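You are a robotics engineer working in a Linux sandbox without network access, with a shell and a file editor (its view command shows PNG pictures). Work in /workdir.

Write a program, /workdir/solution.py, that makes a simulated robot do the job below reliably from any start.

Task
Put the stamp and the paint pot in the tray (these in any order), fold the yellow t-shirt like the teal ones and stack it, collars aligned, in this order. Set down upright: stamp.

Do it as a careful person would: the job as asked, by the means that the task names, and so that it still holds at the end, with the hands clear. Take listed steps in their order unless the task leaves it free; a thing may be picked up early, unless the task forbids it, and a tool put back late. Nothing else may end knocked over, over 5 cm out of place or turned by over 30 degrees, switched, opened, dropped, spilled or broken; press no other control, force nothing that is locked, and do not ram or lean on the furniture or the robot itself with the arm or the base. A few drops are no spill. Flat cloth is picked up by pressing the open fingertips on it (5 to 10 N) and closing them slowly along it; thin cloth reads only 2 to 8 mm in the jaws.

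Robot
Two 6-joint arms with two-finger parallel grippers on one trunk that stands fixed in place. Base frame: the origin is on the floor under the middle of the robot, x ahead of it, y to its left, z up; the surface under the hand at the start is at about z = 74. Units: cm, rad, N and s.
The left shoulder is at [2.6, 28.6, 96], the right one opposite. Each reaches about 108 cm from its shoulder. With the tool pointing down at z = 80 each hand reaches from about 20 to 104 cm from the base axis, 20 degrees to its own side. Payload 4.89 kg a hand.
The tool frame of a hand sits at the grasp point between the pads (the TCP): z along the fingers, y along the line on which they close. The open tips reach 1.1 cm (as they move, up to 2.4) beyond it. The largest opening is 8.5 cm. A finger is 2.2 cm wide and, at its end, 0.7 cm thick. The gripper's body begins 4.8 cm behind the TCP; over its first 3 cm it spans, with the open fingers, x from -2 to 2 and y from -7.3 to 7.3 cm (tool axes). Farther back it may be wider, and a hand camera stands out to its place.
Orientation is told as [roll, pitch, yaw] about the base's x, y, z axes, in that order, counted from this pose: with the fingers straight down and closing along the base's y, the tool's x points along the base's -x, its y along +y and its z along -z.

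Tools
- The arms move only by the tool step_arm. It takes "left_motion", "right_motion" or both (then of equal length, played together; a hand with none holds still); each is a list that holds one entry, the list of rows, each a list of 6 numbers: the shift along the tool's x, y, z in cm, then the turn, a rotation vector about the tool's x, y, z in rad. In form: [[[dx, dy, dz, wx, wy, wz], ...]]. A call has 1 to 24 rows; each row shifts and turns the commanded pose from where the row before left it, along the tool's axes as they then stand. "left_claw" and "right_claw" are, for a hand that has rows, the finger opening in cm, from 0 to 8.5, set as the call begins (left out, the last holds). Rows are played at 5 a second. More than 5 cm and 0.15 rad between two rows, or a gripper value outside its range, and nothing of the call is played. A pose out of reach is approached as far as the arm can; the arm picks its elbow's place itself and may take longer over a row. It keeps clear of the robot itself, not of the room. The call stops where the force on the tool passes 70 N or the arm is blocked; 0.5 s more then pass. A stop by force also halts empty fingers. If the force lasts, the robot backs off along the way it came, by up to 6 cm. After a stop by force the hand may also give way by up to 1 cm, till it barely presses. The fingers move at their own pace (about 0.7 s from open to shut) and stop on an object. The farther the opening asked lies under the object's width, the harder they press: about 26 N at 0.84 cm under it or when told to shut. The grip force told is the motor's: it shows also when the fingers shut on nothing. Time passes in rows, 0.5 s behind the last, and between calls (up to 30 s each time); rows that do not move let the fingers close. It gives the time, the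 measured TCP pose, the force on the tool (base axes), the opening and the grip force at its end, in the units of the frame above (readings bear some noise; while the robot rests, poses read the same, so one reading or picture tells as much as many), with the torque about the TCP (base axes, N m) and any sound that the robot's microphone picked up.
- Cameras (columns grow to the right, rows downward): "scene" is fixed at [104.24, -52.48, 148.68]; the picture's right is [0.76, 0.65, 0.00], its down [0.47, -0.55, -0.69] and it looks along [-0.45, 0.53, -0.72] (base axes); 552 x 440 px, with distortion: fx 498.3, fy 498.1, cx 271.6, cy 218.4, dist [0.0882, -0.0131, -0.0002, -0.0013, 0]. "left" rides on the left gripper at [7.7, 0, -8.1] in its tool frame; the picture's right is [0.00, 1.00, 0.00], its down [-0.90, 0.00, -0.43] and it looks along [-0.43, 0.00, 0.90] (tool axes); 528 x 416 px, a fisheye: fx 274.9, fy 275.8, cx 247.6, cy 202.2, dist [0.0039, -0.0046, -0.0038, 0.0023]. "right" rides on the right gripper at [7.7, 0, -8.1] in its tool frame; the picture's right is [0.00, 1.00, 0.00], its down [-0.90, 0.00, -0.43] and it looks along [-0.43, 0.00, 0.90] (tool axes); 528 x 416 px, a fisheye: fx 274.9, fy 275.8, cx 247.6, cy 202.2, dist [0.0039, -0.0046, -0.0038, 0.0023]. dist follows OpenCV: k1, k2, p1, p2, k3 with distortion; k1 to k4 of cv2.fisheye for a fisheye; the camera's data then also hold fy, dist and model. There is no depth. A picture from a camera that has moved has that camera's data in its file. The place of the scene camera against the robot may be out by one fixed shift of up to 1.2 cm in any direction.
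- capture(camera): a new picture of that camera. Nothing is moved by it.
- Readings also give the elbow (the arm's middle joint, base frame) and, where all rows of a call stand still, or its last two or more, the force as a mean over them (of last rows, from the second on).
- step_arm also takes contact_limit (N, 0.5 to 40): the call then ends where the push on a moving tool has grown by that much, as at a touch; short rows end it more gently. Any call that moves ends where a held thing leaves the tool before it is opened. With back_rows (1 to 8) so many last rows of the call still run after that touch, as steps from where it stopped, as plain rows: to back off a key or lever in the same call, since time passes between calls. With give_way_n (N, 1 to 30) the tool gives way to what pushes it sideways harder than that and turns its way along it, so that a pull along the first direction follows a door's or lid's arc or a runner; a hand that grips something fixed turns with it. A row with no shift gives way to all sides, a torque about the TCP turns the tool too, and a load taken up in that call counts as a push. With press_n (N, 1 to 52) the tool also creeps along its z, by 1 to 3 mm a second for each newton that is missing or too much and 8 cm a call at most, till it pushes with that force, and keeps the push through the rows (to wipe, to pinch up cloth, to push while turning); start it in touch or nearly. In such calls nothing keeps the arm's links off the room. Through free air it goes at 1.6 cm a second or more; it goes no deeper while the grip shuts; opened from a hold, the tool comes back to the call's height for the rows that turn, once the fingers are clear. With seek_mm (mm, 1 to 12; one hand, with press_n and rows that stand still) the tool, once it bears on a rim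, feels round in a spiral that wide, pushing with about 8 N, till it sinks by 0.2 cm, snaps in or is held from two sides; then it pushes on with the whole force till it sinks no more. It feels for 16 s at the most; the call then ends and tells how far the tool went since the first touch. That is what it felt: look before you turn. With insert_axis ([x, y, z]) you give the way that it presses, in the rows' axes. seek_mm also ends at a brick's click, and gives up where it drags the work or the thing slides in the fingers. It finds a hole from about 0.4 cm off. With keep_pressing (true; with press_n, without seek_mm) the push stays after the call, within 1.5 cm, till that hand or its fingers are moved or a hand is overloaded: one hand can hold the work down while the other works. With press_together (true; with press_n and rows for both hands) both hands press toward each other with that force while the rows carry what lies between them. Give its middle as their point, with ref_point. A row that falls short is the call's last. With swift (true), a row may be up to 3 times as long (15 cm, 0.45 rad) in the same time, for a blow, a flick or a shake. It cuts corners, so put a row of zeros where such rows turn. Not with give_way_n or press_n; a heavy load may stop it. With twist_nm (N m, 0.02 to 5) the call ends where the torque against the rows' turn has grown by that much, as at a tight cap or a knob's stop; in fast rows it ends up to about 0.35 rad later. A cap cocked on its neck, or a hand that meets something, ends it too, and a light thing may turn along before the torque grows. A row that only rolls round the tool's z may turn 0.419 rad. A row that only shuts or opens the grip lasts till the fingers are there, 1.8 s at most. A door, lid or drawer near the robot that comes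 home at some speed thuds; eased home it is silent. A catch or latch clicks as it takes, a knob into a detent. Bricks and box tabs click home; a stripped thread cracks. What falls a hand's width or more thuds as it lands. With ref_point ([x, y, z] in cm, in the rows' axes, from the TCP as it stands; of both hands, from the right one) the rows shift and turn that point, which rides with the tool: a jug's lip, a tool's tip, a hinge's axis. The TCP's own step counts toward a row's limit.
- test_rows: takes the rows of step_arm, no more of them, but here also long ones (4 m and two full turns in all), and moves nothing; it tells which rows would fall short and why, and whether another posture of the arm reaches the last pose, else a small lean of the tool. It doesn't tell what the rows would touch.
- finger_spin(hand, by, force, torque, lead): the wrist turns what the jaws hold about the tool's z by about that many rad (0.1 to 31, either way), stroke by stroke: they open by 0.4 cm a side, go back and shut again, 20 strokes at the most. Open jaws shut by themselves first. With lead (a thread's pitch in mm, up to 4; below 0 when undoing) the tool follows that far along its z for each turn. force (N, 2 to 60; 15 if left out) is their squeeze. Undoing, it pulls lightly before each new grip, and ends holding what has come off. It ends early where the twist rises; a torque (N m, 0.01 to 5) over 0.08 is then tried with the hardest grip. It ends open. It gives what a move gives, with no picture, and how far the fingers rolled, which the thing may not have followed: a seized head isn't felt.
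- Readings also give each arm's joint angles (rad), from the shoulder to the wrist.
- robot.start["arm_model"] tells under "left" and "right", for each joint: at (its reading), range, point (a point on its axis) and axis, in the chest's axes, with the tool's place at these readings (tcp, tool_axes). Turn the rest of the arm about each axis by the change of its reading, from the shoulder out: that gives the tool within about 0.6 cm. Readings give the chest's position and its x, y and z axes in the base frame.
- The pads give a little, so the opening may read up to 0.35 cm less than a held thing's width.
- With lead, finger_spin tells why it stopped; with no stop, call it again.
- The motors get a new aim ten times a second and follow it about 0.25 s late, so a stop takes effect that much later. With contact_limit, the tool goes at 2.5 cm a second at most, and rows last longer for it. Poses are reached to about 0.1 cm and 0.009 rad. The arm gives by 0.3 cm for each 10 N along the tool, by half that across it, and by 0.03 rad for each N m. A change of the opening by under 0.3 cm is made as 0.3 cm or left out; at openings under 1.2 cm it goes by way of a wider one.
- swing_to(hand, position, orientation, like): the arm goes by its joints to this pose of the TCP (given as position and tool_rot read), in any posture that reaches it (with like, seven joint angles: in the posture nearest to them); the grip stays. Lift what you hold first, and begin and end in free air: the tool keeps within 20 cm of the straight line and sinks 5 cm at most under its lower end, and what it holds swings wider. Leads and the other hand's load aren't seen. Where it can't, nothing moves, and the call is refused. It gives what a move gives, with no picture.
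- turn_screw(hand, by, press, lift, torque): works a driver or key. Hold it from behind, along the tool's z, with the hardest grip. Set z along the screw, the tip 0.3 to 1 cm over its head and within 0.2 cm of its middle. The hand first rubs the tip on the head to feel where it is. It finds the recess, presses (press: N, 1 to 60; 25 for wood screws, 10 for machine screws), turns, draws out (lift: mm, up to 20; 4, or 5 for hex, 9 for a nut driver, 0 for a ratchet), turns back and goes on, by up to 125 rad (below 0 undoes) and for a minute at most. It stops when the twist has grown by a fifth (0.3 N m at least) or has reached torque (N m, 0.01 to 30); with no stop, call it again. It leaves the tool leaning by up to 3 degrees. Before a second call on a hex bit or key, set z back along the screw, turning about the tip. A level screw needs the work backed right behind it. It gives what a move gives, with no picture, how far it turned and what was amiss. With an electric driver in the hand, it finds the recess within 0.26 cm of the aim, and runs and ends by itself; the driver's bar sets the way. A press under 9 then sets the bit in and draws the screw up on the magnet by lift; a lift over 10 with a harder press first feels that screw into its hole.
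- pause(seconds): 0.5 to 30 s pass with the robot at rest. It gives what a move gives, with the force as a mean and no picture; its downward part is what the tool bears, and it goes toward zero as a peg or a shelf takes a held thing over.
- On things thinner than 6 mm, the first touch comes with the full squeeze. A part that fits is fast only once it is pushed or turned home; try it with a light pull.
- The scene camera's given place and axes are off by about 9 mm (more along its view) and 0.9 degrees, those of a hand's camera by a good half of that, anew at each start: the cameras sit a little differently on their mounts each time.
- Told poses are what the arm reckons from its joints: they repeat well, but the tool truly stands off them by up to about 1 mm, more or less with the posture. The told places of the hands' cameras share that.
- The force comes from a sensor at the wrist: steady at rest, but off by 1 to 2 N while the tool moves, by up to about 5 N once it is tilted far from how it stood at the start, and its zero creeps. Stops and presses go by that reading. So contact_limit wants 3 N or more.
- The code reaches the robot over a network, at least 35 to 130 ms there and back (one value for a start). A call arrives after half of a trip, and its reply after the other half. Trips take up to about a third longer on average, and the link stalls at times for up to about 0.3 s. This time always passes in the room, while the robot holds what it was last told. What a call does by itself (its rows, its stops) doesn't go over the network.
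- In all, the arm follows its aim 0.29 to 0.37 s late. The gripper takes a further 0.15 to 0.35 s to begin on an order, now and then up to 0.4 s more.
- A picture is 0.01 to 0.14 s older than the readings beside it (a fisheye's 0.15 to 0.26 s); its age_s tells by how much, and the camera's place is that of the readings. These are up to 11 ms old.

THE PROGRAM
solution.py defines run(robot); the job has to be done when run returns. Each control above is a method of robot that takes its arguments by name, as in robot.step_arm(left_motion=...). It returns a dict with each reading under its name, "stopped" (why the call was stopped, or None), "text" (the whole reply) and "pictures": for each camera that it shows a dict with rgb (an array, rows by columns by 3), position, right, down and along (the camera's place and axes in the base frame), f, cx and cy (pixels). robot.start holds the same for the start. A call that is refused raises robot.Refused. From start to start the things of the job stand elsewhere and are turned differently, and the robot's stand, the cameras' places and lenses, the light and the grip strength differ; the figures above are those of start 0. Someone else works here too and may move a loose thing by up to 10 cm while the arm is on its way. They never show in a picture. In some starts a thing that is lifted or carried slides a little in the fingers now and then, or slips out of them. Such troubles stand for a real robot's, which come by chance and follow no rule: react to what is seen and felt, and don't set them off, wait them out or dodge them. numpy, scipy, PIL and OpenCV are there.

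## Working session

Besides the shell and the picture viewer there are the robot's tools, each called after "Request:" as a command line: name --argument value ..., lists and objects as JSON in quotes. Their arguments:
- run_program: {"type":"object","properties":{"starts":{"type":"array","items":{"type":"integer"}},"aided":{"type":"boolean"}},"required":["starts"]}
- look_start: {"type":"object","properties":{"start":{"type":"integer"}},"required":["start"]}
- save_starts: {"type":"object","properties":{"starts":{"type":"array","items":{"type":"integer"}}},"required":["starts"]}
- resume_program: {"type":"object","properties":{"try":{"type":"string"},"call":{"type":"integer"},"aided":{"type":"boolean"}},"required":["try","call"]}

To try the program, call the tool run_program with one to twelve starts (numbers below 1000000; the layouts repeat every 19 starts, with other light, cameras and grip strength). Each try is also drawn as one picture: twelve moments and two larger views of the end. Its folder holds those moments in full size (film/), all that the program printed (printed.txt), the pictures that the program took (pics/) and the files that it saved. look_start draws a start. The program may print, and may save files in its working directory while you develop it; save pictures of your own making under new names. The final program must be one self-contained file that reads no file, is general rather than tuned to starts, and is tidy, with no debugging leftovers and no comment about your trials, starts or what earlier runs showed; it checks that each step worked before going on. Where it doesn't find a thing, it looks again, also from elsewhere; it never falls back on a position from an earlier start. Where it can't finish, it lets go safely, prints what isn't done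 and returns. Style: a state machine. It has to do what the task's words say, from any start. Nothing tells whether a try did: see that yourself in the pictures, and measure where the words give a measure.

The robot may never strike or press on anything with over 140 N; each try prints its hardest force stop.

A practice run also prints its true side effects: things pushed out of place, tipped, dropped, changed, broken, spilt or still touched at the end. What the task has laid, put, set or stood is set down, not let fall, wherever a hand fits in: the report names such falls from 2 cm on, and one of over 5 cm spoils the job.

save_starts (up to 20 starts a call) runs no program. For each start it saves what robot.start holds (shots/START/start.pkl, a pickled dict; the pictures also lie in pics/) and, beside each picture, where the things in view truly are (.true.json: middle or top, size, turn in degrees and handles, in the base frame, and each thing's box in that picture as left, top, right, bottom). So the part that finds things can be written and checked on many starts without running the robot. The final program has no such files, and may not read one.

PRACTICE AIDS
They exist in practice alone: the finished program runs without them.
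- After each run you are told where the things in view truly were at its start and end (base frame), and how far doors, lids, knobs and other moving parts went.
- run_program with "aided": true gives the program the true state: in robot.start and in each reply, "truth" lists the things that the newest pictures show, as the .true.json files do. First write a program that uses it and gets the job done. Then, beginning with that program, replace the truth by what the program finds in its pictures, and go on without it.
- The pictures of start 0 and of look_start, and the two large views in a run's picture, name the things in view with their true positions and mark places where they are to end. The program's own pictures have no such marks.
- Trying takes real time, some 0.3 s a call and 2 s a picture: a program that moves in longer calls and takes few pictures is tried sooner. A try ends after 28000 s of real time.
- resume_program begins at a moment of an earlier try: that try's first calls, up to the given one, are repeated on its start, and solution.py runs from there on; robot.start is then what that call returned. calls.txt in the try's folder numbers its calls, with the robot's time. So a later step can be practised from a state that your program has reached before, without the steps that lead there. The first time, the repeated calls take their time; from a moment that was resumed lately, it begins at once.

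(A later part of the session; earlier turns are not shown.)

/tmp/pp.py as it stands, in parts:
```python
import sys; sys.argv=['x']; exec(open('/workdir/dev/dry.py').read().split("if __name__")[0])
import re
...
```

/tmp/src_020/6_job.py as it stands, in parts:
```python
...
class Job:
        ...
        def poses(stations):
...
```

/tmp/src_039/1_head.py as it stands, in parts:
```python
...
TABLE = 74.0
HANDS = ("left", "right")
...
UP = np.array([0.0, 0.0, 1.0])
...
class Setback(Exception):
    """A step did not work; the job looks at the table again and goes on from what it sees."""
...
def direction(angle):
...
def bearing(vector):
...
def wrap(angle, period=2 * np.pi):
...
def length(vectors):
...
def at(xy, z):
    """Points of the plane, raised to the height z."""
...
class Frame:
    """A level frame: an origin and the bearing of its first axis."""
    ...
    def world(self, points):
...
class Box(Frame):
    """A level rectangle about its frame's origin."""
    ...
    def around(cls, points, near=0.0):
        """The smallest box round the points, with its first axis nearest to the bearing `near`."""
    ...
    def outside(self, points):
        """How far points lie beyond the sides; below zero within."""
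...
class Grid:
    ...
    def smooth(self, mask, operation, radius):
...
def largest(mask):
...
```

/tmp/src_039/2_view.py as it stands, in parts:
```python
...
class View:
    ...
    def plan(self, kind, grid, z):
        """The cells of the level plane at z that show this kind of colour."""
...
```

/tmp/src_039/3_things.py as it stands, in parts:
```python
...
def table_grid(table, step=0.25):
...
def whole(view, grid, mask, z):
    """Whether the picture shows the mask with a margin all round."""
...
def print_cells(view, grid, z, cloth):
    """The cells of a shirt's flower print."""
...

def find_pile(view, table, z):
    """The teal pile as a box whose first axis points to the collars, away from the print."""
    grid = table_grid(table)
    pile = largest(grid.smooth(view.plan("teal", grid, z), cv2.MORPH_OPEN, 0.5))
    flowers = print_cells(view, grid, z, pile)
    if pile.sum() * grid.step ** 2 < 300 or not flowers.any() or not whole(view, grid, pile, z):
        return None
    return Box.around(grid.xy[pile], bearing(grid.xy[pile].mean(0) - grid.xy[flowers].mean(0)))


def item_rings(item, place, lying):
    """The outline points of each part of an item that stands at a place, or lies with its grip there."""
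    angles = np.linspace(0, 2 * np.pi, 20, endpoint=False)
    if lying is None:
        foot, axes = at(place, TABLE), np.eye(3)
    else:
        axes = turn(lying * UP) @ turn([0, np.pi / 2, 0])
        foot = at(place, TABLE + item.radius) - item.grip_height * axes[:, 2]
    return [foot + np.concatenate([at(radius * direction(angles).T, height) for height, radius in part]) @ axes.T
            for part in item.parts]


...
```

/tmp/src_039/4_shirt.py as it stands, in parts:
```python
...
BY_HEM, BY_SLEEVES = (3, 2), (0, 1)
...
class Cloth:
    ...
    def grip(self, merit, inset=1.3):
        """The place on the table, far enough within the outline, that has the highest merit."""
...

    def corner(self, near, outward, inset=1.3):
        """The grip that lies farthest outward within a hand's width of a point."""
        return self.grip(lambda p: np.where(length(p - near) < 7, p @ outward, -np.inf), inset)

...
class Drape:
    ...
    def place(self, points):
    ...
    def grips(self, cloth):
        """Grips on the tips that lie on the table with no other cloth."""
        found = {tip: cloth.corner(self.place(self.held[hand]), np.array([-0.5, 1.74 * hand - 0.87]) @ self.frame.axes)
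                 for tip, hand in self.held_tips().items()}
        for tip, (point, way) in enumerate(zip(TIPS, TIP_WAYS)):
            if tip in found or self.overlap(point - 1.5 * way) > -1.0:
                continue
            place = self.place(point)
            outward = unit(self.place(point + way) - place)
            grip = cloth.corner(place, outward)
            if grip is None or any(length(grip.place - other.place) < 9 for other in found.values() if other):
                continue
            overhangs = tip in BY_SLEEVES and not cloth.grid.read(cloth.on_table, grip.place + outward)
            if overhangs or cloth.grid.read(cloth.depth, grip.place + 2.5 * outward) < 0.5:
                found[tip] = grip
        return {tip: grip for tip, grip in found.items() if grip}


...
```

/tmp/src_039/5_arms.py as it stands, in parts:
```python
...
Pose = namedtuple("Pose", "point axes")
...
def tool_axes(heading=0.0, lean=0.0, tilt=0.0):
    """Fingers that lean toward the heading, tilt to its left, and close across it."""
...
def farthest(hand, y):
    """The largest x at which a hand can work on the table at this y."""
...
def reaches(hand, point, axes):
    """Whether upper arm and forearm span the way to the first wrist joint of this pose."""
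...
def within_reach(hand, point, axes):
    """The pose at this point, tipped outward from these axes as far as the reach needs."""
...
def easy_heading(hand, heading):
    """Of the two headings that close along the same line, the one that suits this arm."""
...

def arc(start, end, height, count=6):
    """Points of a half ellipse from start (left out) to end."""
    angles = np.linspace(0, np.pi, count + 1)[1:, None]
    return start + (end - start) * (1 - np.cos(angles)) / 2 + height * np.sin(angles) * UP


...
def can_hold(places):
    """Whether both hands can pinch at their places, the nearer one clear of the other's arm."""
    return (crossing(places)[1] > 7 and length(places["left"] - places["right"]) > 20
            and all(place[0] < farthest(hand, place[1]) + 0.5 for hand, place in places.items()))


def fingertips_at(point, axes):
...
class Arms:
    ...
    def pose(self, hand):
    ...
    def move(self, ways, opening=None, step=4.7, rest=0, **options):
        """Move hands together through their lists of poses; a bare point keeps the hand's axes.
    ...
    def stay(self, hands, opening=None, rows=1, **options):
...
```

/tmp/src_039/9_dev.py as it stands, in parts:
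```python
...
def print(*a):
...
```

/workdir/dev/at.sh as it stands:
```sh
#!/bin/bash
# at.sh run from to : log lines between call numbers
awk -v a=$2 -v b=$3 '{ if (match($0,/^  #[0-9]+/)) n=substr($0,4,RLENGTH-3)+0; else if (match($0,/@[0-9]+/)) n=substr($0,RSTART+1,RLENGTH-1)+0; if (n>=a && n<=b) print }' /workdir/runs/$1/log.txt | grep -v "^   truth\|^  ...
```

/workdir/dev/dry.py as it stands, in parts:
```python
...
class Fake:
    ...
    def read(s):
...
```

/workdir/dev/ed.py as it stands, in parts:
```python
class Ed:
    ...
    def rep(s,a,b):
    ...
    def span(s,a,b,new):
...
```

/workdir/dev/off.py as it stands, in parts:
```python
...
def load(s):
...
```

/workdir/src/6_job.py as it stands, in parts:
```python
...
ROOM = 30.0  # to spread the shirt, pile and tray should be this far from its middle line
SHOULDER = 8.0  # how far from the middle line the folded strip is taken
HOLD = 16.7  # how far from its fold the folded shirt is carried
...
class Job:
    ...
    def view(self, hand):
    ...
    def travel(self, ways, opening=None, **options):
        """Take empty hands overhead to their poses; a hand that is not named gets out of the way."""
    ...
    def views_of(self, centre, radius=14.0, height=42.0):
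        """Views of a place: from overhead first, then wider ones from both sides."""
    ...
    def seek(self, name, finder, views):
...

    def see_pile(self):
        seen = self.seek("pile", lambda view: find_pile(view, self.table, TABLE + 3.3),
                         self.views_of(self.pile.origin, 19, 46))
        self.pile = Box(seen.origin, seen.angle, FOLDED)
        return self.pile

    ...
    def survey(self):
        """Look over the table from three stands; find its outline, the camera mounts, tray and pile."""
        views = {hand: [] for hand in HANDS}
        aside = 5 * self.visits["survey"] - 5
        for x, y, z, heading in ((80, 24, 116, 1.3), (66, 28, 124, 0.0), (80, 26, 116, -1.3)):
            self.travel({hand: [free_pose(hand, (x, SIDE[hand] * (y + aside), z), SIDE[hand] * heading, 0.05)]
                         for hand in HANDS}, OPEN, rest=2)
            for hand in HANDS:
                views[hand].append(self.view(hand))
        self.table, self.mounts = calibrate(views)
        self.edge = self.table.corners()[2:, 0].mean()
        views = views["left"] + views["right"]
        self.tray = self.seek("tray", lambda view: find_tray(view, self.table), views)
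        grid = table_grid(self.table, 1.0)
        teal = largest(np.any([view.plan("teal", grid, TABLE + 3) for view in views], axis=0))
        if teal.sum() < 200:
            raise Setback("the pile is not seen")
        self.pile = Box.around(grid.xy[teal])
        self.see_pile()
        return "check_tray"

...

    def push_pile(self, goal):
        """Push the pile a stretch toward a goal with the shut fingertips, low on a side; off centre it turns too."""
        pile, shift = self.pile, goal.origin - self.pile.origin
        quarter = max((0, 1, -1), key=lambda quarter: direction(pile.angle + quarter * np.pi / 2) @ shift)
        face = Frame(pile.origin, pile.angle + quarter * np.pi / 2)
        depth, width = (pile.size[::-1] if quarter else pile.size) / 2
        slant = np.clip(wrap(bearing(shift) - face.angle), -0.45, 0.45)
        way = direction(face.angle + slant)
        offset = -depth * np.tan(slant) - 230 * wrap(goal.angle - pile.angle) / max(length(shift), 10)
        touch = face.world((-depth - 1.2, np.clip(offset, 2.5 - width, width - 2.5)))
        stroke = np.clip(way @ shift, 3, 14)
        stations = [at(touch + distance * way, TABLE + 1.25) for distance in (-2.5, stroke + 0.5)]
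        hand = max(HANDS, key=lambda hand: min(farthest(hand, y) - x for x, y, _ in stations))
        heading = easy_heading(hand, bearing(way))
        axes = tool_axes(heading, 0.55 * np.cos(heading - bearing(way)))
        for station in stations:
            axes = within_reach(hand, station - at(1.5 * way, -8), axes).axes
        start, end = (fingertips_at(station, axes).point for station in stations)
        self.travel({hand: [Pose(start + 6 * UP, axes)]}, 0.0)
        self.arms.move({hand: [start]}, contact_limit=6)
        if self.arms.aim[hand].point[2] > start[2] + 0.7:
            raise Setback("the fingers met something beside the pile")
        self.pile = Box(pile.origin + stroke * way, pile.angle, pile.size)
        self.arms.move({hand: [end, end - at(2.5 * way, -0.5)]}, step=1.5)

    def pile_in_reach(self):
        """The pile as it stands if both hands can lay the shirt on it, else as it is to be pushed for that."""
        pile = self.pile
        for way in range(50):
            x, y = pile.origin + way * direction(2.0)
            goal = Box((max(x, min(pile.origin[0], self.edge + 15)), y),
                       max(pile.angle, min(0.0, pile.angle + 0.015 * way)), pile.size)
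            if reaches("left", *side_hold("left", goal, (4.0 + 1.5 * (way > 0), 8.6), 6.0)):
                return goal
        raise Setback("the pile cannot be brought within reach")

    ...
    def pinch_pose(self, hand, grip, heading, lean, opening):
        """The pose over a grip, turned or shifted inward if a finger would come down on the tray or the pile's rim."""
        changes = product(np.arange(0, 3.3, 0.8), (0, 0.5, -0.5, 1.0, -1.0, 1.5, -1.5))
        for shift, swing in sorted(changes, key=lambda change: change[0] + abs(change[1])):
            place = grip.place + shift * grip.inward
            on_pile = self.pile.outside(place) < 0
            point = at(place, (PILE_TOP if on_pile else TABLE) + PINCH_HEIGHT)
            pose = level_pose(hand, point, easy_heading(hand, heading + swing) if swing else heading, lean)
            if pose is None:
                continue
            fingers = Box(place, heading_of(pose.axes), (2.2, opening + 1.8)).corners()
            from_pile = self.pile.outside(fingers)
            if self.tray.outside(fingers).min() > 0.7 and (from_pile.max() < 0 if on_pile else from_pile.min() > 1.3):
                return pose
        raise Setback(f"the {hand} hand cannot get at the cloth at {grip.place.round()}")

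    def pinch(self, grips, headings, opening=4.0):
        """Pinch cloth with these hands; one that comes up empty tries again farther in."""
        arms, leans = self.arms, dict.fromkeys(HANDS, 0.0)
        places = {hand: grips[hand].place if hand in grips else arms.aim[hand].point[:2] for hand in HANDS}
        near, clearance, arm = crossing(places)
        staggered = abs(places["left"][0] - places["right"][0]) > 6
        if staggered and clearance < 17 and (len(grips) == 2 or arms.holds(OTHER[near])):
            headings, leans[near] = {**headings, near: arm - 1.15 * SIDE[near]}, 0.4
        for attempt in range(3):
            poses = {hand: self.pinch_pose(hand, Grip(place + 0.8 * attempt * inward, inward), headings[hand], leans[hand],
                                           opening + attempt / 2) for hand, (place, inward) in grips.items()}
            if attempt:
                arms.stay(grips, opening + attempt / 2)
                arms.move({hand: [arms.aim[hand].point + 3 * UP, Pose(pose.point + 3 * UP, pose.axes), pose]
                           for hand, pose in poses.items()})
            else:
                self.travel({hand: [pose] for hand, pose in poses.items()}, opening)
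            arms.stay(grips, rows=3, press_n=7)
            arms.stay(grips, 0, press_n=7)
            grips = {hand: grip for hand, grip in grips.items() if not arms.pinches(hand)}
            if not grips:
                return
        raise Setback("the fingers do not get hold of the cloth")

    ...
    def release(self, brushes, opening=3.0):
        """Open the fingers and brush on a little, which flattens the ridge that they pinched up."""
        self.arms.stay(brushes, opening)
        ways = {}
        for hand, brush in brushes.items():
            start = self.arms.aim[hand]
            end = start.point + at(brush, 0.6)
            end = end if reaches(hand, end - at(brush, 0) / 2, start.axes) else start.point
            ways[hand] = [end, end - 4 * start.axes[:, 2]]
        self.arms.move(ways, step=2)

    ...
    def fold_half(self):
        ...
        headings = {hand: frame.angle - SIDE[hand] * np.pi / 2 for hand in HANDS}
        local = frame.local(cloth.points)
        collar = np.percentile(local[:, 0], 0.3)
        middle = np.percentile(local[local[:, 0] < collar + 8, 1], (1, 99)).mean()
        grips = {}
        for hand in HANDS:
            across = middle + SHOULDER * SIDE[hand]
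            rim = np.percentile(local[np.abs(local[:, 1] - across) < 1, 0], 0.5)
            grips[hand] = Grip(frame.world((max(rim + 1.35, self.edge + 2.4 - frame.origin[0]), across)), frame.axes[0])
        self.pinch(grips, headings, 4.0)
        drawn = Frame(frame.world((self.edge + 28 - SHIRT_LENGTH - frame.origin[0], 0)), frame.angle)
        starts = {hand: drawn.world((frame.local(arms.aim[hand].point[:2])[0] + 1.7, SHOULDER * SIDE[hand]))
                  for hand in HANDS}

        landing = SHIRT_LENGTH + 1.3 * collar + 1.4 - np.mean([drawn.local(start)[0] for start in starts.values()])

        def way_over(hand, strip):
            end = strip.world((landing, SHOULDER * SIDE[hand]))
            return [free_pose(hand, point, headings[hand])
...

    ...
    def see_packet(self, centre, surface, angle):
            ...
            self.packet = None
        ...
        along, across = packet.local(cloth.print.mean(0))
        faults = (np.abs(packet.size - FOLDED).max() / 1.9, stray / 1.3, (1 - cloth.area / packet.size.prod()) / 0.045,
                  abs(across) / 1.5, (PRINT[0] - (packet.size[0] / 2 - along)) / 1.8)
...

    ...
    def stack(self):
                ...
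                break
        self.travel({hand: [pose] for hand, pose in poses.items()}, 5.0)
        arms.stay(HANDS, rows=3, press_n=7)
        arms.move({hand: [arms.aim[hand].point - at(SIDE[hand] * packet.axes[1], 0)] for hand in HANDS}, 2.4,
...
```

```bash
cd /workdir && python3 - <<'E'
import pickle,numpy as np
p,m,c,truth=pickle.load(open('runs/039_start42/v215.pkl','rb'))
for t in truth: print({k:t[k] for k in t if k in('name','centre','yaw','size','top_z')})
p,m,c,truth=pickle.load(open('runs/039_start42/v220.pkl','rb'))
for t in truth: print({k:t[k] for k in t if k in('name','centre','yaw','size','top_z')})
E
cat runs/039_start42/printed.txt | head; dev/at.sh 039_start42 205 215 F | cut -c1-200
```

```text
{'name': 'stamp', 'centre': [71.5, 61.9, 77.5], 'size': [5.2, 5.2, 6.3], 'yaw': 154.0}
{'name': 'tray', 'size': [10.0, 18.0], 'yaw': -90.0}
{'name': 'paint pot', 'centre': [80.8, 62.0, 77.1], 'size': [4.4, 4.4, 5.5], 'yaw': -91.0}
{'name': 'yellow t-shirt', 'centre': [85.5, 21.0, 74.6], 'top_z': 77.0}
{'name': 'folded teal t-shirt', 'centre': [86.3, -22.7, 77.1], 'size': [21.5, 24.4, 2.1], 'yaw': -69.0}
{'name': 'folded teal t-shirt', 'centre': [87.6, -21.6, 75.0], 'size': [21.5, 24.4, 2.1], 'yaw': -72.0}
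{'name': 'stamp', 'centre': [71.5, 61.9, 77.5], 'size': [5.2, 5.2, 6.3], 'yaw': 154.0}
{'name': 'tray', 'size': [10.0, 18.0], 'yaw': -90.0}
{'name': 'paint pot', 'centre': [80.8, 62.0, 77.1], 'size': [4.4, 4.4, 5.5], 'yaw': -91.0}
{'name': 'yellow t-shirt', 'centre': [85.5, 21.0, 74.6], 'top_z': 77.0}
{'name': 'folded teal t-shirt', 'centre': [86.3, -22.7, 77.1], 'size': [21.5, 24.4, 2.1], 'yaw': -69.0}
{'name': 'folded teal t-shirt', 'centre': [87.6, -21.6, 75.0], 'size': [21.5, 24.4, 2.1], 'yaw': -72.0}
Not done: the yellow t-shirt is not folded and stacked neatly; the pile is not back in its place
 == lay_again @205 t=480 real 3328 (3, 1)
 pinch {'left': array([66. , 45.1]), 'right': array([93.6, 0.6])}
 #206 l [66. 45.3 77.] F[0.7 0.2 -0.8] g4.0 r [93.5 0.5 76.6] F[1.7 -0.4 4.2] g4.09 
 #207 l [66. 45.3 76.4] F[-0.1 1.6 7.5] g4.03 r [93.6 0.5 76.6] F[0.9 -0.8 7.2] g4.15 press_n 
 #208 l [66. 45.2 76.6] F[-1.1 -0.7 6.1] g0.32 r [93.7 0.5 76.8] F[2.8 -0.5 9.1] g0.35 press_n 
 #209 l [64.9 42.4 123.7] F[0.5 -0.1 -1.1] g0.32 r [65.5 0.6 123.7] F[0.1 0.3 -0.1] g0.32 
 #210 l [64.9 49.7 123.7] F[1.1 0.2 -0.8] g0.32 r [65.6 -6.7 123.7] F[0.1 1.1 -0.8] g0.32 contact_limit 
 #211 l [96.9 48.8 77.1] F[-0.5 0.4 -0.5] g0.35 r [97. -6.2 76.7] F[1.3 -0.1 0.7] g0.32 
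 #212 l [96.9 48.8 77.] F[-0.1 0.4 -1.1] g2.55 r [97. -6.2 76.8] F[1.7 0.1 2.] g2.52 
 #213 l [97. 48.8 81.1] F[0.6 0.2 -0.8] g2.55 r [96.9 -7.3 81.1] F[1.9 0. -0.6] g2.52 
 == inspect @213 t=504 real 3517 
 #214 l [65.2 21.4 121.5] F[0.4 -0.1 -0.5] g8.53 r [56.2 -19.9 105.8] F[0.4 0.6 0.2] g2.52 
 drape [[47.3 -17.2]
 [10.1 22.4]] match 0.94 span 54.9
 == lay_again @215 t=508 real 3527 (0, 1)
 pinch {'left': array([65.2, 33.]), 'right': array([97.3, -4.6])}
```

```bash
cd /workdir && grep -n -B8 -A3 "fell short" runs/039_start38/log.txt | cut -c1-420; grep -h "TEXT" runs/03[2-9]_*/log.txt runs/04*/log.txt | cut -c1-260 | sort | uniq -c | sort -rn | head -20
```

```text
236-   cloth c177_fold_half.png area 310 whole False print 0 cam [ 68.  -15.7 101.4]
237-   truth {'centre': [72.7, 0.6, 78.6], 'corners': [[91.6, 12.6, 75.1], [65.2, 11.3, 75.0], [64.4, -9.0, 76.3], [91.0, -7.6, 75.4]], 'top_z': 91.9, 'lies_open': 0.32}
238-   cloth c178_fold_half.png area 469 whole False print 0 cam [ 69.7  15.4 101.3]
239-   drift [[-8.8, -8.7, -8.7, -8.4, -8.4, -8.2, -7.7], [12.5, 12.5, 12.7, 12.8, 13.0, 13.1, 13.1]] [[-10.8, -10.7, -10.7, -10.7, -10.6, -10.6, -10.3], [10.4, 10.5, 10.5, 10.6, 10.6, 10.5, 10.5]]
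240-  #179 [420 +3.5 r35] l [89.6  9.9 78.1] F[-0.1 -0.8  2.9] g0.56 r [90.2 -6.1 77.9] F[-0.6  1.3  2.2] g0.36 
241-  #180 [422 +1.6 r20] l [89.5  9.9 77.9] F[-0.2 -0.3  0.2] g2.96 r [90.2 -6.1 77.8] F[0.9 0.  1. ] g3.04 
242-  #181 [423 +1.5 r15] l [92.3 10.1 81.4] F[ 0.1 -0.3 -0.8] g2.96 r [90.1 -6.2 81.8] F[-0.2  0.2 -0.7] g3.04 
243-   TEXT ['left hand out of reach, approached as far as the arm can: row 4 (row 4: joint 3 at its end (1 is at the shoulder); short by 1.1 cm and 0.0 rad)']
244:fold_half: the left hand fell short of its goal
245-  #182 [427 +3.6 r19] r [ 56.  -34.2 105.8] F[ 0.1 -0.2 -0.2] g3.04 
246-  #183 [430 +3.5 r4] l [ 56.  34. 106.] F[ 0.1 -0.6 -0.8] g2.96 
247- == make_room @183 t=430 real 2744 
     48    TEXT ['left hand out of reach, approached as far as the arm can: row 1 (row 1: the arm would meet the other arm; short by 3.7 cm and 0.0 rad)']
     25    TEXT ['right hand out of reach, approached as far as the arm can: row 9 (row 9: joint 3 at its end (1 is at the shoulder); short by 0.5 cm and 0.052 rad)']
     10    TEXT ['right hand out of reach, approached as far as the arm can: row 9 (row 9: joint 3 at its end (1 is at the shoulder); short by 0.6 cm and 0.052 rad)']
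      9    TEXT ['right hand out of reach, approached as far as the arm can: row 9 (row 9: joint 3 at its end (1 is at the shoulder); short by 1.3 cm and 0.052 rad)']
      7    TEXT ['right hand out of reach, approached as far as the arm can: row 9 (row 9: joint 3 at its end (1 is at the shoulder); short by 1.0 cm and 0.052 rad)']
      7    TEXT ['right hand out of reach, approached as far as the arm can: row 13 (row 13: joint 3 at its end (1 is at the shoulder); short by 1.0 cm and 0.035 rad)']
      6    TEXT ['right hand out of reach, approached as far as the arm can: row 10 (row 10: joint 3 at its end (1 is at the shoulder); short by 2.5 cm and 0.07 rad)']
      5    TEXT ['right hand out of reach, approached as far as the arm can: row 9 (row 9: joint 3 at its end (1 is at the shoulder); short by 0.5 cm and 0.035 rad)']
      5    TEXT ['right hand out of reach, approached as far as the arm can: row 13 (row 13: joint 3 at its end (1 is at the shoulder); short by 0.5 cm and 0.017 rad)']
      5    TEXT ['right hand out of reach, approached as far as the arm can: row 10 (row 10: joint 3 at its end (1 is at the shoulder); short by 2.4 cm and 0.07 rad)']
      4    TEXT ['right hand out of reach, approached as far as the arm can: row 10 (row 10: joint 3 at its end (1 is at the shoulder); short by 2.7 cm and 0.07 rad)']
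      3    TEXT ['right hand out of reach, approached as far as the arm can: row 13 (row 13: joint 3 at its end (1 is at the shoulder); short by 0.6 cm and 0.035 rad)']
      3    TEXT ['right hand out of reach, approached as far as the arm can: row 10 (row 10: joint 3 at its end (1 is at the shoulder); short by 1.9 cm and 0.052 rad)']
      2    TEXT ['right hand out of reach, approached as far as the arm can: row 9 (row 9: joint 3 at its end (1 is at the shoulder); short by 1.2 cm and 0.052 rad)']
      2    TEXT ['right hand out of reach, approached as far as the arm can: row 13 (row 13: joint 3 at its end (1 is at the shoulder); short by 0.4 cm and 0.017 rad)']
      1    TEXT ['right hand out of reach, approached as far as the arm can: row 9 (row 9: the arm would meet the other arm; short by 0.6 cm and 0.0 rad)']
      1    TEXT ['right hand out of reach, approached as far as the arm can: row 9 (row 9: joint 3 at its end (1 is at the shoulder); short by 1.4 cm and 0.07 rad)']
      1    TEXT ['right hand out of reach, approached as far as the arm can: row 2 (row 2: the arm would meet the other arm; short by 3.0 cm and 0.0 rad)']
      1    TEXT ['right hand out of reach, approached as far as the arm can: row 13 (row 13: joint 3 at its end (1 is at the shoulder); short by 1.0 cm and 0.052 rad)']
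      1    TEXT ['right hand out of reach, approached as far as the arm can: row 13 (row 13: joint 3 at its end (1 is at the shoulder); short by 0.8 cm and 0.035 rad)']
```

```bash
cd /workdir && grep -c "TEXT" runs/03[2-9]_*/log.txt runs/04*/log.txt | grep -v ":0"; grep -B3 -A2 "meet the other" runs/039_*/log.txt | cut -c1-250 | head -24;  grep -B4 -A2 "joint 3" runs/039_start49/log.txt | cut -c1-200 | head -24
```

```text
runs/032_start19/log.txt:20
runs/032_start20/log.txt:3
runs/032_start21/log.txt:49
runs/032_start24/log.txt:20
runs/032_start28/log.txt:21
runs/032_start33/log.txt:20
runs/032_start37/log.txt:20
runs/039_start38/log.txt:1
```

```bash
cd /workdir && cat dev/ed.py && cp -r src /tmp/src_042 && cat > /tmp/e1.py <<'E'
import sys; sys.path.insert(0,'/workdir/dev')
from ed import Ed
e=Ed('3_things.py')
e.span('def find_pile(view','def item_rings','''def find_pile(view, table, z, near=None):
    """The teal pile as a box whose first axis points to the collars: away from the print, or near a known bearing."""
    grid = table_grid(table)
    pile = largest(grid.smooth(view.plan("teal", grid, z), cv2.MORPH_OPEN, 0.5))
    flowers = print_cells(view, grid, z, pile)
    if pile.sum() * grid.step ** 2 < 300 or not flowers.any() or not whole(view, grid, pile, z):
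        return None
    near = bearing(grid.xy[pile].mean(0) - grid.xy[flowers].mean(0)) if near is None else near
    return Box.around(grid.xy[pile], near)


''')
e=Ed('4_shirt.py')
e.rep('''    def corner(self, near, outward, inset=1.3):
        """The grip that lies farthest outward within a hand's width of a point."""
        return self.grip(lambda p: np.where(length(p - near) < 7, p @ outward, -np.inf), inset)''','''    def corner(self, near, outward, radius=7.0):
        """The grip that lies farthest outward within a radius of a point."""
        return self.grip(lambda p: np.where(length(p - near) < radius, p @ outward, -np.inf))''')
e.rep('''            grip = cloth.corner(place, outward)
''','''            grip = cloth.corner(place, outward) or (cloth.corner(place, outward, 10.0) if tip in BY_SLEEVES else None)
''')
e=Ed('5_arms.py')
e.rep("farthest(hand, place[1]) + 0.5 for","farthest(hand, place[1]) + 1.8 for")
e=Ed('6_job.py')
e.rep('''    def see_pile(self):
        seen = self.seek("pile", lambda view: find_pile(view, self.table, TABLE + 3.3),
                         self.views_of(self.pile.origin, 19, 46))
''','''    def see_pile(self, first=False):
        seen = self.seek("pile", lambda view: find_pile(view, self.table, TABLE + 3.3, None if first else self.pile.angle),
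                         self.views_of(self.pile.origin, 19, 46))
''')
e.rep('''        self.pile = Box.around(grid.xy[teal])
        self.see_pile()''','''        self.pile = Box.around(grid.xy[teal])
        self.see_pile(first=True)''')
e.span('    def push_pile(self','    def pile_in_reach','''    def push_pile(self, goal):
        """Push the pile a stretch toward a goal with the flat side of the shut fingers; off centre it turns too."""
        pile, shift = self.pile, goal.origin - self.pile.origin
        quarter = max((0, 1, -1), key=lambda quarter: direction(pile.angle + quarter * np.pi / 2) @ shift)
        face = Frame(pile.origin, pile.angle + quarter * np.pi / 2)
        depth, width = (pile.size[::-1] if quarter else pile.size) / 2
        slant = np.clip(wrap(bearing(shift) - face.angle), -0.45, 0.45)
        way = direction(face.angle + slant)
        offset = -depth * np.tan(slant) - 230 * wrap(goal.angle - pile.angle) / max(length(shift), 10)
        touch = face.world((-depth - 1.2, np.clip(offset, 2.5 - width, width - 2.5)))
        stroke = np.clip(way @ shift, 3, 14)
        stations = [touch + distance * way for distance in (-3.0, stroke + 0.3)]
        hand = max(HANDS, key=lambda hand: min(farthest(hand, y) - x for x, y in stations))
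        heading = easy_heading(hand, bearing(way))
        for tilt in sorted(np.arange(-0.6, 0.61, 0.04), key=abs):
            axes = tool_axes(heading, 0.15 * np.cos(heading - bearing(way)), tilt)
            start, end = (fingertips_at(at(station, TABLE + 0.6 + 0.7 * abs(tilt)), axes).point for station in stations)
            if all(reaches(hand, point + 7 * UP, axes) for point in (start, end)):
                break
        else:
            raise Setback("the pile is out of reach")
        self.travel({hand: [Pose(start + 7 * UP, axes)]}, 0.0)
        self.arms.move({hand: [start]}, contact_limit=6)
        if self.arms.aim[hand].point[2] > start[2] + 0.7:
            raise Setback("the fingers met something beside the pile")
        self.pile = Box(pile.origin + stroke * way, pile.angle, pile.size)
        self.arms.move({hand: [end, end - at(2.5 * way, -0.5)]}, step=1.5)

''')
e.rep('''            from_pile = self.pile.outside(fingers)
            if self.tray.outside(fingers).min() > 0.7 and (from_pile.max() < 0 if on_pile else from_pile.min() > 1.3):
''','''            from_pile, margin = self.pile.outside(fingers), 1.3 + 4 * length(pose.axes[:2, 2])
            if self.tray.outside(fingers).min() > 0.7 and (from_pile.max() < 0 if on_pile else from_pile.min() > margin):
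''')
e.rep('''                self.travel({hand: [pose] for hand, pose in poses.items()}, opening)
            arms.stay(grips, rows=3, press_n=7)''','''                self.travel({hand: eased(pose) for hand, pose in poses.items()}, opening)
            arms.stay(grips, rows=3, press_n=7)''')
e.rep('''        self.travel({hand: [pose] for hand, pose in poses.items()}, 5.0)
''','''        self.travel({hand: eased(pose) for hand, pose in poses.items()}, 5.0)
''')
e.rep('''            start = self.arms.aim[hand]
            end = start.point + at(brush, 0.6)
            end = end if reaches(hand, end - at(brush, 0) / 2, start.axes) else start.point
            ways[hand] = [end, end - 4 * start.axes[:, 2]]
''','''            point, axes = self.arms.aim[hand]
            ways[hand] = [within_reach(hand, point + at(brush, 0.6) - back * axes[:, 2], axes) for back in (0, 4)]
''')
e=Ed('5_arms.py')
e.rep('''def arc(start''','''def eased(pose):
    """A way that comes down on a pose in short steps."""
    return [Pose(pose.point - back * pose.axes[:, 2], pose.axes) for back in (3.6, 2.4, 1.2, 0.0)]


def arc(start''')
E
python3 /tmp/e1.py; cat > /tmp/pp2.py <<'E'
exec(''.join(open(f).read() for f in sorted(__import__('glob').glob('/workdir/src/[1-6]_*.py'))))
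np.set_printoptions(suppress=True,linewidth=200,precision=1)
E
cat /tmp/pp.py; cat dev/dry.py | head -50
```

```text
class Ed:
    def __init__(s,p): s.p='/workdir/src/'+p; s.s=open(s.p).read()
    def rep(s,a,b):
        assert s.s.count(a)==1,(s.s.count(a),a); s.s=s.s.replace(a,b); s.save()
    def span(s,a,b,new):
        i=s.s.index(a); j=s.s.index(b,i); s.s=s.s[:i]+new+s.s[j:]; s.save()
    def save(s): open(s.p,'w').write(s.s)
import sys; sys.argv=['x']; exec(open('/workdir/dev/dry.py').read().split("if __name__")[0])
import re
for s in (40,43,52,44,49,39):
    L=open(f'/workdir/runs/039_start{s}/log.txt').read()
    st=sorted(glob.glob(f'/workdir/runs/039_start{s}/st*pile.pkl'))[0]
    for m in list(re.finditer(r'   pile \[(.*?)\] (\S+) (goal|home) \[(.*?)\] (\S+)',L))[:5]:
        p=np.array(m.group(1).split(),float); g=np.array(m.group(4).split(),float)
        if length(p-g)<2.2: continue
        d=pickle.load(open(st,'rb')); job=Job(Fake(_dec(d['aim']))); job.__dict__.update(_dec(d['job']))
        job.pile=Box(p,np.radians(float(m.group(2))),FOLDED); job.push_pile(Box(g,np.radians(float(m.group(5))),FOLDED))
        h=min(HANDS,key=lambda h:job.arms.aim[h].point[2]); a=job.arms.aim[h].axes
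        print(s,m.group(3),p,g,h,'z',a[:,2].round(2).tolist(),'closing',a[:,1].round(2).tolist(),'lean along way %.2f'%(a[:2,2]@unit(g-p)))
"""dry.py state.pkl state view.pkl : run one state on a mock robot with one saved view"""
import sys,glob,pickle
exec(''.join(open(f).read() for f in sorted(glob.glob('/workdir/src/[1-6]_*.py'))))
np.set_printoptions(suppress=True,linewidth=200,precision=1)
dev=open('/workdir/src/9_dev.py').read(); exec(dev[dev.index('def _dec'):dev.index('_D={}')])
class Fake:
    class Refused(Exception): pass
    def __init__(s,aim):
        s.p=dict(aim); s.g=dict(left=8.5,right=8.5); s.start=s.read()
    def read(s):
        o=dict(stopped=None)
        for h in HANDS: o[h+'_position']=s.p[h].point; o[h+'_tool_rot']=Rotation.from_matrix(s.p[h].axes@FINGERS_DOWN.T).as_euler('xyz'); o[h+'_finger_gap']=s.g[h]
        return o
    def step_arm(s,**k):
        for h in HANDS:
            if h+'_motion' in k:
                for r in k[h+'_motion'][0]:
                    s.p[h]=Pose(s.p[h].point+s.p[h].axes@r[:3],s.p[h].axes@turn(r[3:]))
                    if not reaches(h,*s.p[h]): print('    unreachable row',h,s.p[h].point)
                s.g[h]=max(k[h+'_claw'],0.4)
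        if 'v' in sys.argv: print('  ',*[f"{h[0]} {s.p[h].point} g{s.g[h]}" for h in HANDS if h+'_motion' in k])
        return s.read()
def dry(st,state,v,**over):
    d=pickle.load(open(st,'rb')); job=Job(Fake(_dec(d['aim']))); job.__dict__.update(_dec(d['job'])); job.__dict__.update(over)
    p,m,c,_=pickle.load(open(v,'rb')); job.view=lambda h:View(p,m,c)
    if job.body is None: job.body=Cloth(job.view(0),job.table,CLOTH_LEVEL).body_frame(WAIST)
    try: print(state,'->',job.enter(state))
    except Setback as e: print(state,'setback',e)
    return job
if __name__=='__main__':
    R='/workdir/runs/020_start11/'; S=sorted(glob.glob(R+'st*fold_sides.pkl'))[0]
    for st,v in (('fold_sides',136),('fold_sides',150),('fold_sides',164),('fold_half',164),('check_packet',183),('gather',134)): dry(S,st,R+f'v{v}.pkl')
    for st,v in ((67,69),(112,114),(132,134)):
        j=dry(R+f'st{st:03d}_inspect.pkl','inspect',R+f'v{v:03d}.pkl')
        if j.grips: print(j.tips, j.enter('lay_again'), j.laid_from)
```

```bash
cd /workdir && python3 /tmp/pp.py; python3 - <<'E'
import sys; sys.path.insert(0,'/workdir/dev')
from ed import Ed
e=Ed('6_job.py')
e.rep("max(rim + 1.35,","max(rim + 1.15,")
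e.rep("self.pinch(grips, headings, 4.0)","self.pinch(grips, headings, 3.8)")
e.rep("SHOULDER = 8.0 ","SHOULDER = 8.5 ")
E
dev/build.sh "{'stop':['gather'],'real':1500}"
```

```text
40 goal [ 81.9 -54.5] [ 76.5 -42.6] right z [-0.06, 0.14, -0.99] closing [0.91, 0.41, 0.0] lean along way 0.15
40 goal [ 78.7 -45. ] [ 77.1 -41.4] right z [-0.06, 0.14, -0.99] closing [0.91, 0.41, 0.0] lean along way 0.15
40 home [ 77.3 -40.9] [ 82.  -54.9] right z [0.05, -0.14, -0.99] closing [-0.95, -0.32, 0.0] lean along way 0.15
43 goal [ 74.8 -56.6] [ 72.9 -45.7] right z [-0.03, 0.15, -0.99] closing [-0.99, -0.17, 0.0] lean along way 0.15
43 home [ 73.  -44.2] [ 75.  -56.5] right z [0.02, -0.15, -0.99] closing [-0.99, -0.16, 0.0] lean along way 0.15
52 goal [ 91.3 -43.3] [ 85.9 -31.4] right z [0.15, 0.23, -0.96] closing [0.88, 0.4, 0.24] lean along way 0.15
52 goal [ 88.  -31.4] [ 86.8 -28.6] right z [-0.05, 0.14, -0.99] closing [-0.94, -0.34, 0.0] lean along way 0.15
52 home [ 87.6 -29.1] [ 91.2 -43.4] right z [0.04, -0.14, -0.99] closing [-0.97, -0.24, 0.0] lean along way 0.15
44 home [ 78.6 -30.1] [ 79.1 -20.1] right z [0.01, 0.15, -0.99] closing [-1.0, 0.05, 0.0] lean along way 0.15
44 home [ 80.5 -21.9] [ 79.1 -20.1] right z [-0.08, 0.13, -0.99] closing [0.85, 0.53, 0.0] lean along way 0.15
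49 goal [ 86.7 -66.9] [ 83. -36.] right z [0.14, 0.17, -0.98] closing [-0.98, -0.12, -0.16] lean along way 0.15
49 goal [ 86.4 -53.9] [ 83.  -34.8] right z [-0.03, 0.15, -0.99] closing [-0.98, -0.18, 0.0] lean along way 0.15
1669 solution.py
Traceback (most recent call last):
  File "/tmp/pp.py", line 10, in <module>
    job.pile=Box(p,np.radians(float(m.group(2))),FOLDED); job.push_pile(Box(g,np.radians(float(m.group(5))),FOLDED))
                                                          ~~~~~~~~~~~~~^^^^^^^^^^^^^^^^^^^^^^^^^^^^^^^^^^^^^^^^^^^^^
  File "<string>", line 1163, in push_pile
Setback: the pile is out of reach
```

Request:
resume_program --try "039_start54" --call 146 --aided true

```text
start 54: the program ran to its end; ended at 376 s after 15 calls; force stops 0; side effects: tee tray was pushed out of place; picture: runs/043_start54/film.png
truly, at the start (base frame, cm): stamp middle [78.8, 8.8, 77.1], turned 14.0 degrees; tray top [79.1, 20.8, 74.4], turned 79.0 degrees; paint pot middle [85.1, 0.6, 76.7], turned 70.0 degrees; yellow t-shirt middle [85.2, -18.9, 77.0], its own corners (two of the hem, then the upper outer ends) [[77.5, -16.9, 74.2], [84.1, -21.8, 74.5], [84.0, -27.5, 74.1], [79.7, -10.0, 74.1]], the middle of its top edge [95.1, -21.4, 74.9], 18% lying open; tray middle [79.1, 20.8, 75.1], turned 79.0 degrees; folded teal t-shirt middle [85.6, -42.7, 77.1], turned -95.0 degrees; folded teal t-shirt middle [86.5, -44.0, 75.0], turned -97.0 degrees
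truly, at the end (base frame, cm): stamp middle [78.4, 40.1, 77.5], turned 14.0 degrees; tray top [82.8, 39.1, 74.4], turned 79.0 degrees; paint pot middle [87.5, 38.2, 77.1], turned 70.0 degrees; yellow t-shirt middle [74.7, -1.1, 75.3], its own corners (two of the hem, then the upper outer ends) [[85.5, 7.5, 74.5], [85.9, -9.2, 74.4], [73.6, -8.0, 74.9], [76.2, -4.9, 75.6]], the middle of its top edge [85.8, 0.2, 74.8], 28% lying open; tray middle [82.8, 39.1, 75.1], turned 79.0 degrees; folded teal t-shirt middle [85.6, -42.7, 77.1], turned -95.0 degrees; folded teal t-shirt middle [86.5, -44.0, 75.0], turned -97.0 degrees
Not done: the yellow t-shirt is not folded and stacked neatly; the tray is not back in its place
```

```bash
cd /workdir && cut -c1-220 runs/043_start54/log.txt; python3 dev/fa.py a runs/043_start54 runs/042_start54 runs/041_start54
```

```text
resume /workdir/runs/042_start54/st146_fold_half.pkl 0.0
 == fold_half @146 t=344 real 0 
  #147 [346 +1.4 r1] l [ 55.9  34.  105.7] F[ 0.4 -0.4 -0.1] g3.04 r [ 68.7  -0.  121.9] F[-0.2  0.5 -0.1] g8.47 
   truth {'centre': [81.4, -0.4, 74.7], 'corners': [[105.6, 10.3, 75.9], [60.1, 8.5, 74.6], [60.3, -9.7, 75.1], [106.7, -11.4, 75.8]], 'top_z': 77.3, 'lies_open': 0.53}
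   cloth c148_fold_half.png area 981 whole True print 0 cam [ 60.1  -0.  128.1]
   pinch {'left': array([61.5,  7.9]), 'right': array([61.6, -9.1])}
  #149 [350 +4.3 r5] l [61.5  8.  76.7] F[-0.9 -0.6  4.9] g3.84 r [61.5 -9.2 77. ] F[-0.3  0.1  0.3] g3.84 
  #150 [352 +1.3 r6] l [61.5  8.  76.6] F[0.  0.2 5.9] g3.88 r [61.5 -9.2 76.6] F[-0.1 -0.2  6.6] g3.88 press_n 
  #151 [357 +5.6 r39] l [61.5  7.9 76.8] F[ 0.9 -0.3  8.3] g0.27 r [61.5 -9.1 76.8] F[0.6 0.8 8. ] g0.42 press_n 
  #152 [361 +4.3 r22] l [63.4  8.  93. ] F[-0.3 -0.3 -0.2] g0.27 r [63.4 -9.  93. ] F[-0.4 -0.2 -0.7] g0.42 
   truth {'centre': [67.3, -1.1, 78.4], 'corners': [[85.8, 9.8, 75.7], [59.3, 9.2, 75.9], [59.1, -10.6, 76.5], [87.0, -12.0, 75.5]], 'top_z': 92.2, 'lies_open': 0.34}
   cloth c153_fold_half.png area 418 whole False print 0 cam [ 63.7 -16.1 101.1]
   truth {'centre': [67.3, -1.1, 78.4], 'corners': [[85.8, 9.8, 75.7], [59.3, 9.2, 75.9], [59.1, -10.6, 76.5], [87.0, -12.0, 75.5]], 'top_z': 92.2, 'lies_open': 0.34}
   cloth c154_fold_half.png area 386 whole False print 0 cam [ 64.   15.6 101.6]
   drift [[-11.2, -11.2, -11.2, -11.2, -11.2, -11.3, -11.3], [10.1, 10.0, 10.2, 10.4, 10.4, 10.3, 10.3]] [[-10.7, -10.9, -10.9, -10.9, -11.0, -11.2, -11.2], [10.5, 10.7, 10.9, 10.9, 11.1, 11.0, 10.8]]
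  #155 [365 +3.2 r18] l [83.8  7.8 77.9] F[0.2 0.  2. ] g0.27 r [83.7 -9.2 78. ] F[-0.3  0.5  1.9] g0.42 
  #156 [366 +1.5 r12] l [83.8  7.8 77.8] F[ 0.8 -0.6  0.8] g3.0 r [83.7 -9.1 77.9] F[0.3 0.  0. ] g3.0 
  #157 [368 +1.4 r8] l [86.8  7.7 82.4] F[-0.1 -0.3 -0.3] g3.0 r [86.7 -9.1 82.5] F[ 0.   0.4 -0.6] g3.0 
 == check_packet @157 t=368 real 117 
  #158 [371 +3.9 r3] l [ 56.3  34.  105.8] F[ 0.3 -0.5  0.1] g3.0 r [ 76.9  -3.  110.5] F[ 0.8 -0.2  0.2] g8.51 
   truth {'centre': [74.7, -1.1, 75.3], 'corners': [[85.3, 10.6, 74.7], [64.4, 9.4, 76.3], [65.4, -11.7, 74.5], [86.7, -12.2, 75.2]], 'top_z': 77.8, 'lies_open': 0.28}
   cloth c159_check_packet.png area 482 whole True print 14 cam [ 70.1  -3.  118.6]
   packet [75.5 -0.6] [22.3 21.6] 1 size/stray/fill/centre/collar [1.02, 0.71, 0.02, 0.18, 0.33]
 == make_room @159 t=371 real 121 
 == gather @159 t=371 real 121 
  #160 [375 +3.6 r2] r [ 55.9 -33.9 105.9] F[-0.1  0.2 -0.7] g8.51 
  #161 [376 +0.8 r0] l [ 56.3  34.  105.8] F[ 0.5 -0.2 -0.2] g3.0 
Not done: the yellow t-shirt is not folded and stacked neatly; the tray is not back in its place
 == end t=376 real 124
```

View /workdir/viz/a.png

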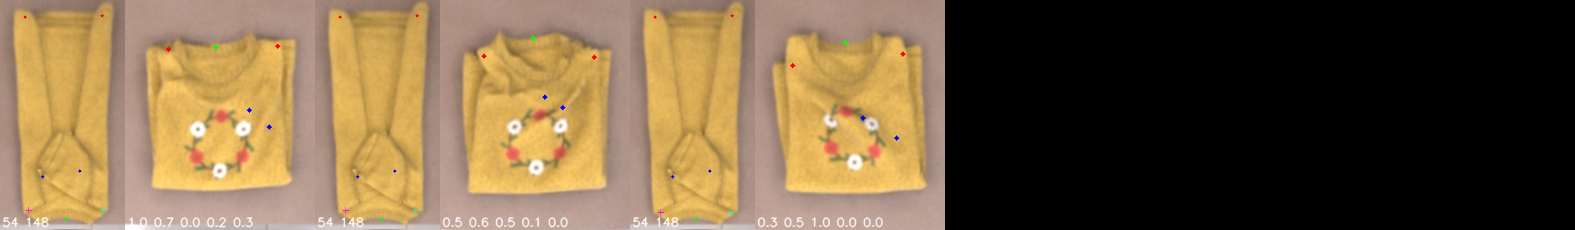

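```bash
cd /workdir && python3 - <<'E'
import re,glob,numpy as np,ast
for f in sorted(glob.glob('runs/039_*/log.txt')+glob.glob('runs/04*/log.txt')):
    L=open(f).read().split('\n'); tr=None; st=''
    for l in L:
        if l.startswith(' == '): st=l.split()[1]
        if l.startswith('   truth'): tr=ast.literal_eval(l[9:])
        if l.startswith('   packet') and st in('check_packet','check_stack'):
            c=np.array(tr['corners'])[:,:2]; s=np.linalg.norm(c-np.roll(c,1,0),axis=1)
            print(f[5:16],st[6:],re.findall(r'\] (\[.*?\])',l)[0],s.round(1),l.split('collar')[1])
E
python3 - <<'E'
import pickle
p,m,c,truth=pickle.load(open('/workdir/runs/043_start54/v159.pkl','rb'))
for t in truth:
    if 'shirt' in t['name']: print(t)
E
```

```text
039_start38 packet [23.3 22.6] [21.9 21.  22.6 20.3]  [0.56, 0.83, 1.16, 0.69, 0.31]
039_start39 packet [24.  22.3] [22.2 20.3 22.  17.4]  [0.44, 0.84, 1.86, 0.25, 0.35]
039_start39 packet [23.6 21.1] [21.9 20.8 20.  18.2]  [0.33, 1.04, 1.14, 0.36, 0.12]
039_start40 packet [24.1 22.9] [20.6 22.2 20.7 22.4]  [0.73, 0.95, 1.2, 0.59, -0.01]
039_start40 packet [22.5 22.4] [20.2 22.1 22.6 21.7]  [0.9, 0.39, 0.39, 0.17, 0.64]
039_start40 stack [23.1 21.6] [20.2 22.  23.2 21.7]  [0.57, 0.77, 0.48, 0.07, -0.35]
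039_start42 packet [23.4 20.9] [19.3 22.1 20.  19.5]  [0.42, 1.32, 1.34, 0.48, 0.67]
039_start42 packet [24.8 22.9] [18.3 23.2 22.4 23.3]  [0.74, 0.79, 1.32, 0.85, -0.13]
039_start43 packet [23.1 21.9] [21.1 20.8 21.1 20.7]  [0.55, 0.61, 0.56, 0.75, 0.5]
039_start43 stack [23.2 21.4] [21.5 19.6 21.3 22.1]  [0.51, 0.66, 0.15, 0.36, 0.37]
039_start44 packet [24.  21.2] [21.6 20.5 20.5 21. ]  [0.15, 0.89, 0.56, 0.23, 0.17]
039_start44 stack [23.6 20.6] [21.8 19.9 20.4 22.5]  [0.47, 0.94, 0.17, 0.2, 0.1]
039_start47 packet [24.1 22. ] [20.3 19.6 21.3 22.4]  [0.27, 1.17, 1.44, 0.13, 0.37]
039_start49 packet [23.4 22.4] [20.6 21.5 22.4 20.4]  [0.47, 0.79, 1.57, 0.22, 0.09]
039_start49 packet [23.4 22.3] [21.1 20.8 20.2 21.2]  [0.45, 0.64, 0.76, 0.57, 1.02]
039_start52 packet [24.2 21.9] [19.9 21.2 20.4 23.2]  [0.2, 0.62, 0.72, 0.08, 0.46]
039_start52 stack [23.7 21. ] [21.9 19.2 21.4 22.1]  [0.27, 0.74, 0.07, 0.17, 0.59]
039_start54 packet [23.6 21.6] [22.2 21.2 20.3 19.6]  [0.32, 1.4, 1.32, 0.3, 0.56]
039_start54 packet [24.6 21.8] [17.5 21.7 22.8 21. ]  [0.19, 0.82, 1.29, 0.24, 0.44]
039_start55 packet [23.7 21.3] [20.6 20.7 20.3 23.3]  [0.28, 0.43, 0.58, 0.05, 0.75]
039_start55 stack [23.5 21. ] [23.5 20.5 23.1 18.5]  [0.37, 0.6, 0.17, 0.13, 0.7]
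040_start54 packet [24.  21.6] [23.5 21.2 20.2 19. ]  [0.13, 1.49, 1.57, 0.47, 0.26]
041_start54 packet [23.8 22. ] [19.8 22.  21.1 21.2]  [0.26, 0.5, 0.99, 0.01, 0.03]
042_start54 packet [23.3 21.5] [22.3 20.9 21.  20.5]  [0.46, 0.56, 0.46, 0.1, 0.04]
043_start54 packet [22.3 21.6] [22.8 20.9 21.1 21.3]  [1.02, 0.71, 0.02, 0.18, 0.33]
{'name': 'yellow t-shirt', 'centre': [74.7, -1.1, 75.3], 'corners': [[85.3, 10.6, 74.7], [64.4, 9.4, 76.3], [65.4, -11.7, 74.5], [86.7, -12.2, 75.2]], 'top_z': 77.8, 'own_corners': [[85.5, 7.5, 74.5], [85.9, -9.2, 74.4], [73.6, -8.0, 74.9], [76.2, -4.9, 75.6]], 'lies_open': 0.28, 'neck': [85.8, 0.2, 74.8]}
```

```bash
cd /workdir && python3 - <<'E'
import sys; sys.path.insert(0,'/workdir/dev')
from ed import Ed
e=Ed('6_job.py')
e.rep("1.3 * collar + 1.4 -","1.3 * collar + 2.6 -")
e.rep("packet.size.prod()) / 0.045","packet.size.prod()) / 0.05")
e.rep('''        for tilt in sorted(np.arange(-0.6, 0.61, 0.04), key=abs):
            axes = tool_axes(heading, 0.15 * np.cos(heading - bearing(way)), tilt)
            start, end = (fingertips_at(at(station, TABLE + 0.6 + 0.7 * abs(tilt)), axes).point for station in stations)
''','''        attitudes = product(np.arange(0, 0.5, 0.1), np.arange(-0.6, 0.61, 0.04))
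        for lean, tilt in sorted(attitudes, key=lambda attitude: 3 * attitude[0] + abs(attitude[1])):
            axes = tool_axes(heading, lean + 0.15 * np.cos(heading - bearing(way)), tilt)
            height = TABLE + 0.6 + lean + 0.7 * abs(tilt)
            start, end = (fingertips_at(at(station, height), axes).point for station in stations)
''')
E
python3 /tmp/pp.py | tail -5; dev/build.sh "{'stop':['gather'],'real':1500}"
```

```text
44 home [ 78.6 -30.1] [ 79.1 -20.1] right z [0.01, 0.15, -0.99] closing [-1.0, 0.05, 0.0] lean along way 0.15
44 home [ 80.5 -21.9] [ 79.1 -20.1] right z [-0.08, 0.13, -0.99] closing [0.85, 0.53, 0.0] lean along way 0.15
49 goal [ 86.7 -66.9] [ 83. -36.] right z [0.14, 0.17, -0.98] closing [-0.98, -0.12, -0.16] lean along way 0.15
49 goal [ 86.4 -53.9] [ 83.  -34.8] right z [-0.03, 0.15, -0.99] closing [-0.98, -0.18, 0.0] lean along way 0.15
49 goal [ 85.4 -41.7] [83.  -2.6] right z [0.15, 0.36, -0.92] closing [0.46, 0.8, 0.39] lean along way 0.35
1671 solution.py
```

Request:
resume_program --try "039_start54" --call 146 --aided true

```text
start 54: the program ran to its end; ended at 483 s after 66 calls; force stops 0; side effects: none; picture: runs/044_start54/film.png
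truly, at the start (base frame, cm): stamp middle [78.8, 8.8, 77.1], turned 14.0 degrees; tray top [79.1, 20.8, 74.4], turned 79.0 degrees; paint pot middle [85.1, 0.6, 76.7], turned 70.0 degrees; yellow t-shirt middle [85.2, -18.9, 77.0], its own corners (two of the hem, then the upper outer ends) [[77.5, -16.9, 74.2], [84.1, -21.8, 74.5], [84.0, -27.5, 74.1], [79.7, -10.0, 74.1]], the middle of its top edge [95.1, -21.4, 74.9], 18% lying open; tray middle [79.1, 20.8, 75.1], turned 79.0 degrees; folded teal t-shirt middle [85.6, -42.7, 77.1], turned -95.0 degrees; folded teal t-shirt middle [86.5, -44.0, 75.0], turned -97.0 degrees
truly, at the end (base frame, cm): stamp middle [75.0, 22.3, 77.5], turned 14.0 degrees; tray top [79.4, 21.3, 74.4], turned 79.0 degrees; paint pot middle [84.1, 20.6, 77.1], turned 71.0 degrees; yellow t-shirt middle [85.4, -43.5, 79.3], its own corners (two of the hem, then the upper outer ends) [[95.4, -34.2, 78.6], [94.8, -53.0, 78.5], [85.2, -51.0, 79.2], [86.8, -47.7, 79.6]], the middle of its top edge [97.4, -44.1, 78.6], 28% lying open; tray middle [79.4, 21.3, 75.1], turned 79.0 degrees; folded teal t-shirt middle [86.0, -43.1, 77.1], turned -93.0 degrees; folded teal t-shirt middle [86.4, -43.5, 75.0], turned -94.0 degrees
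Done.
```

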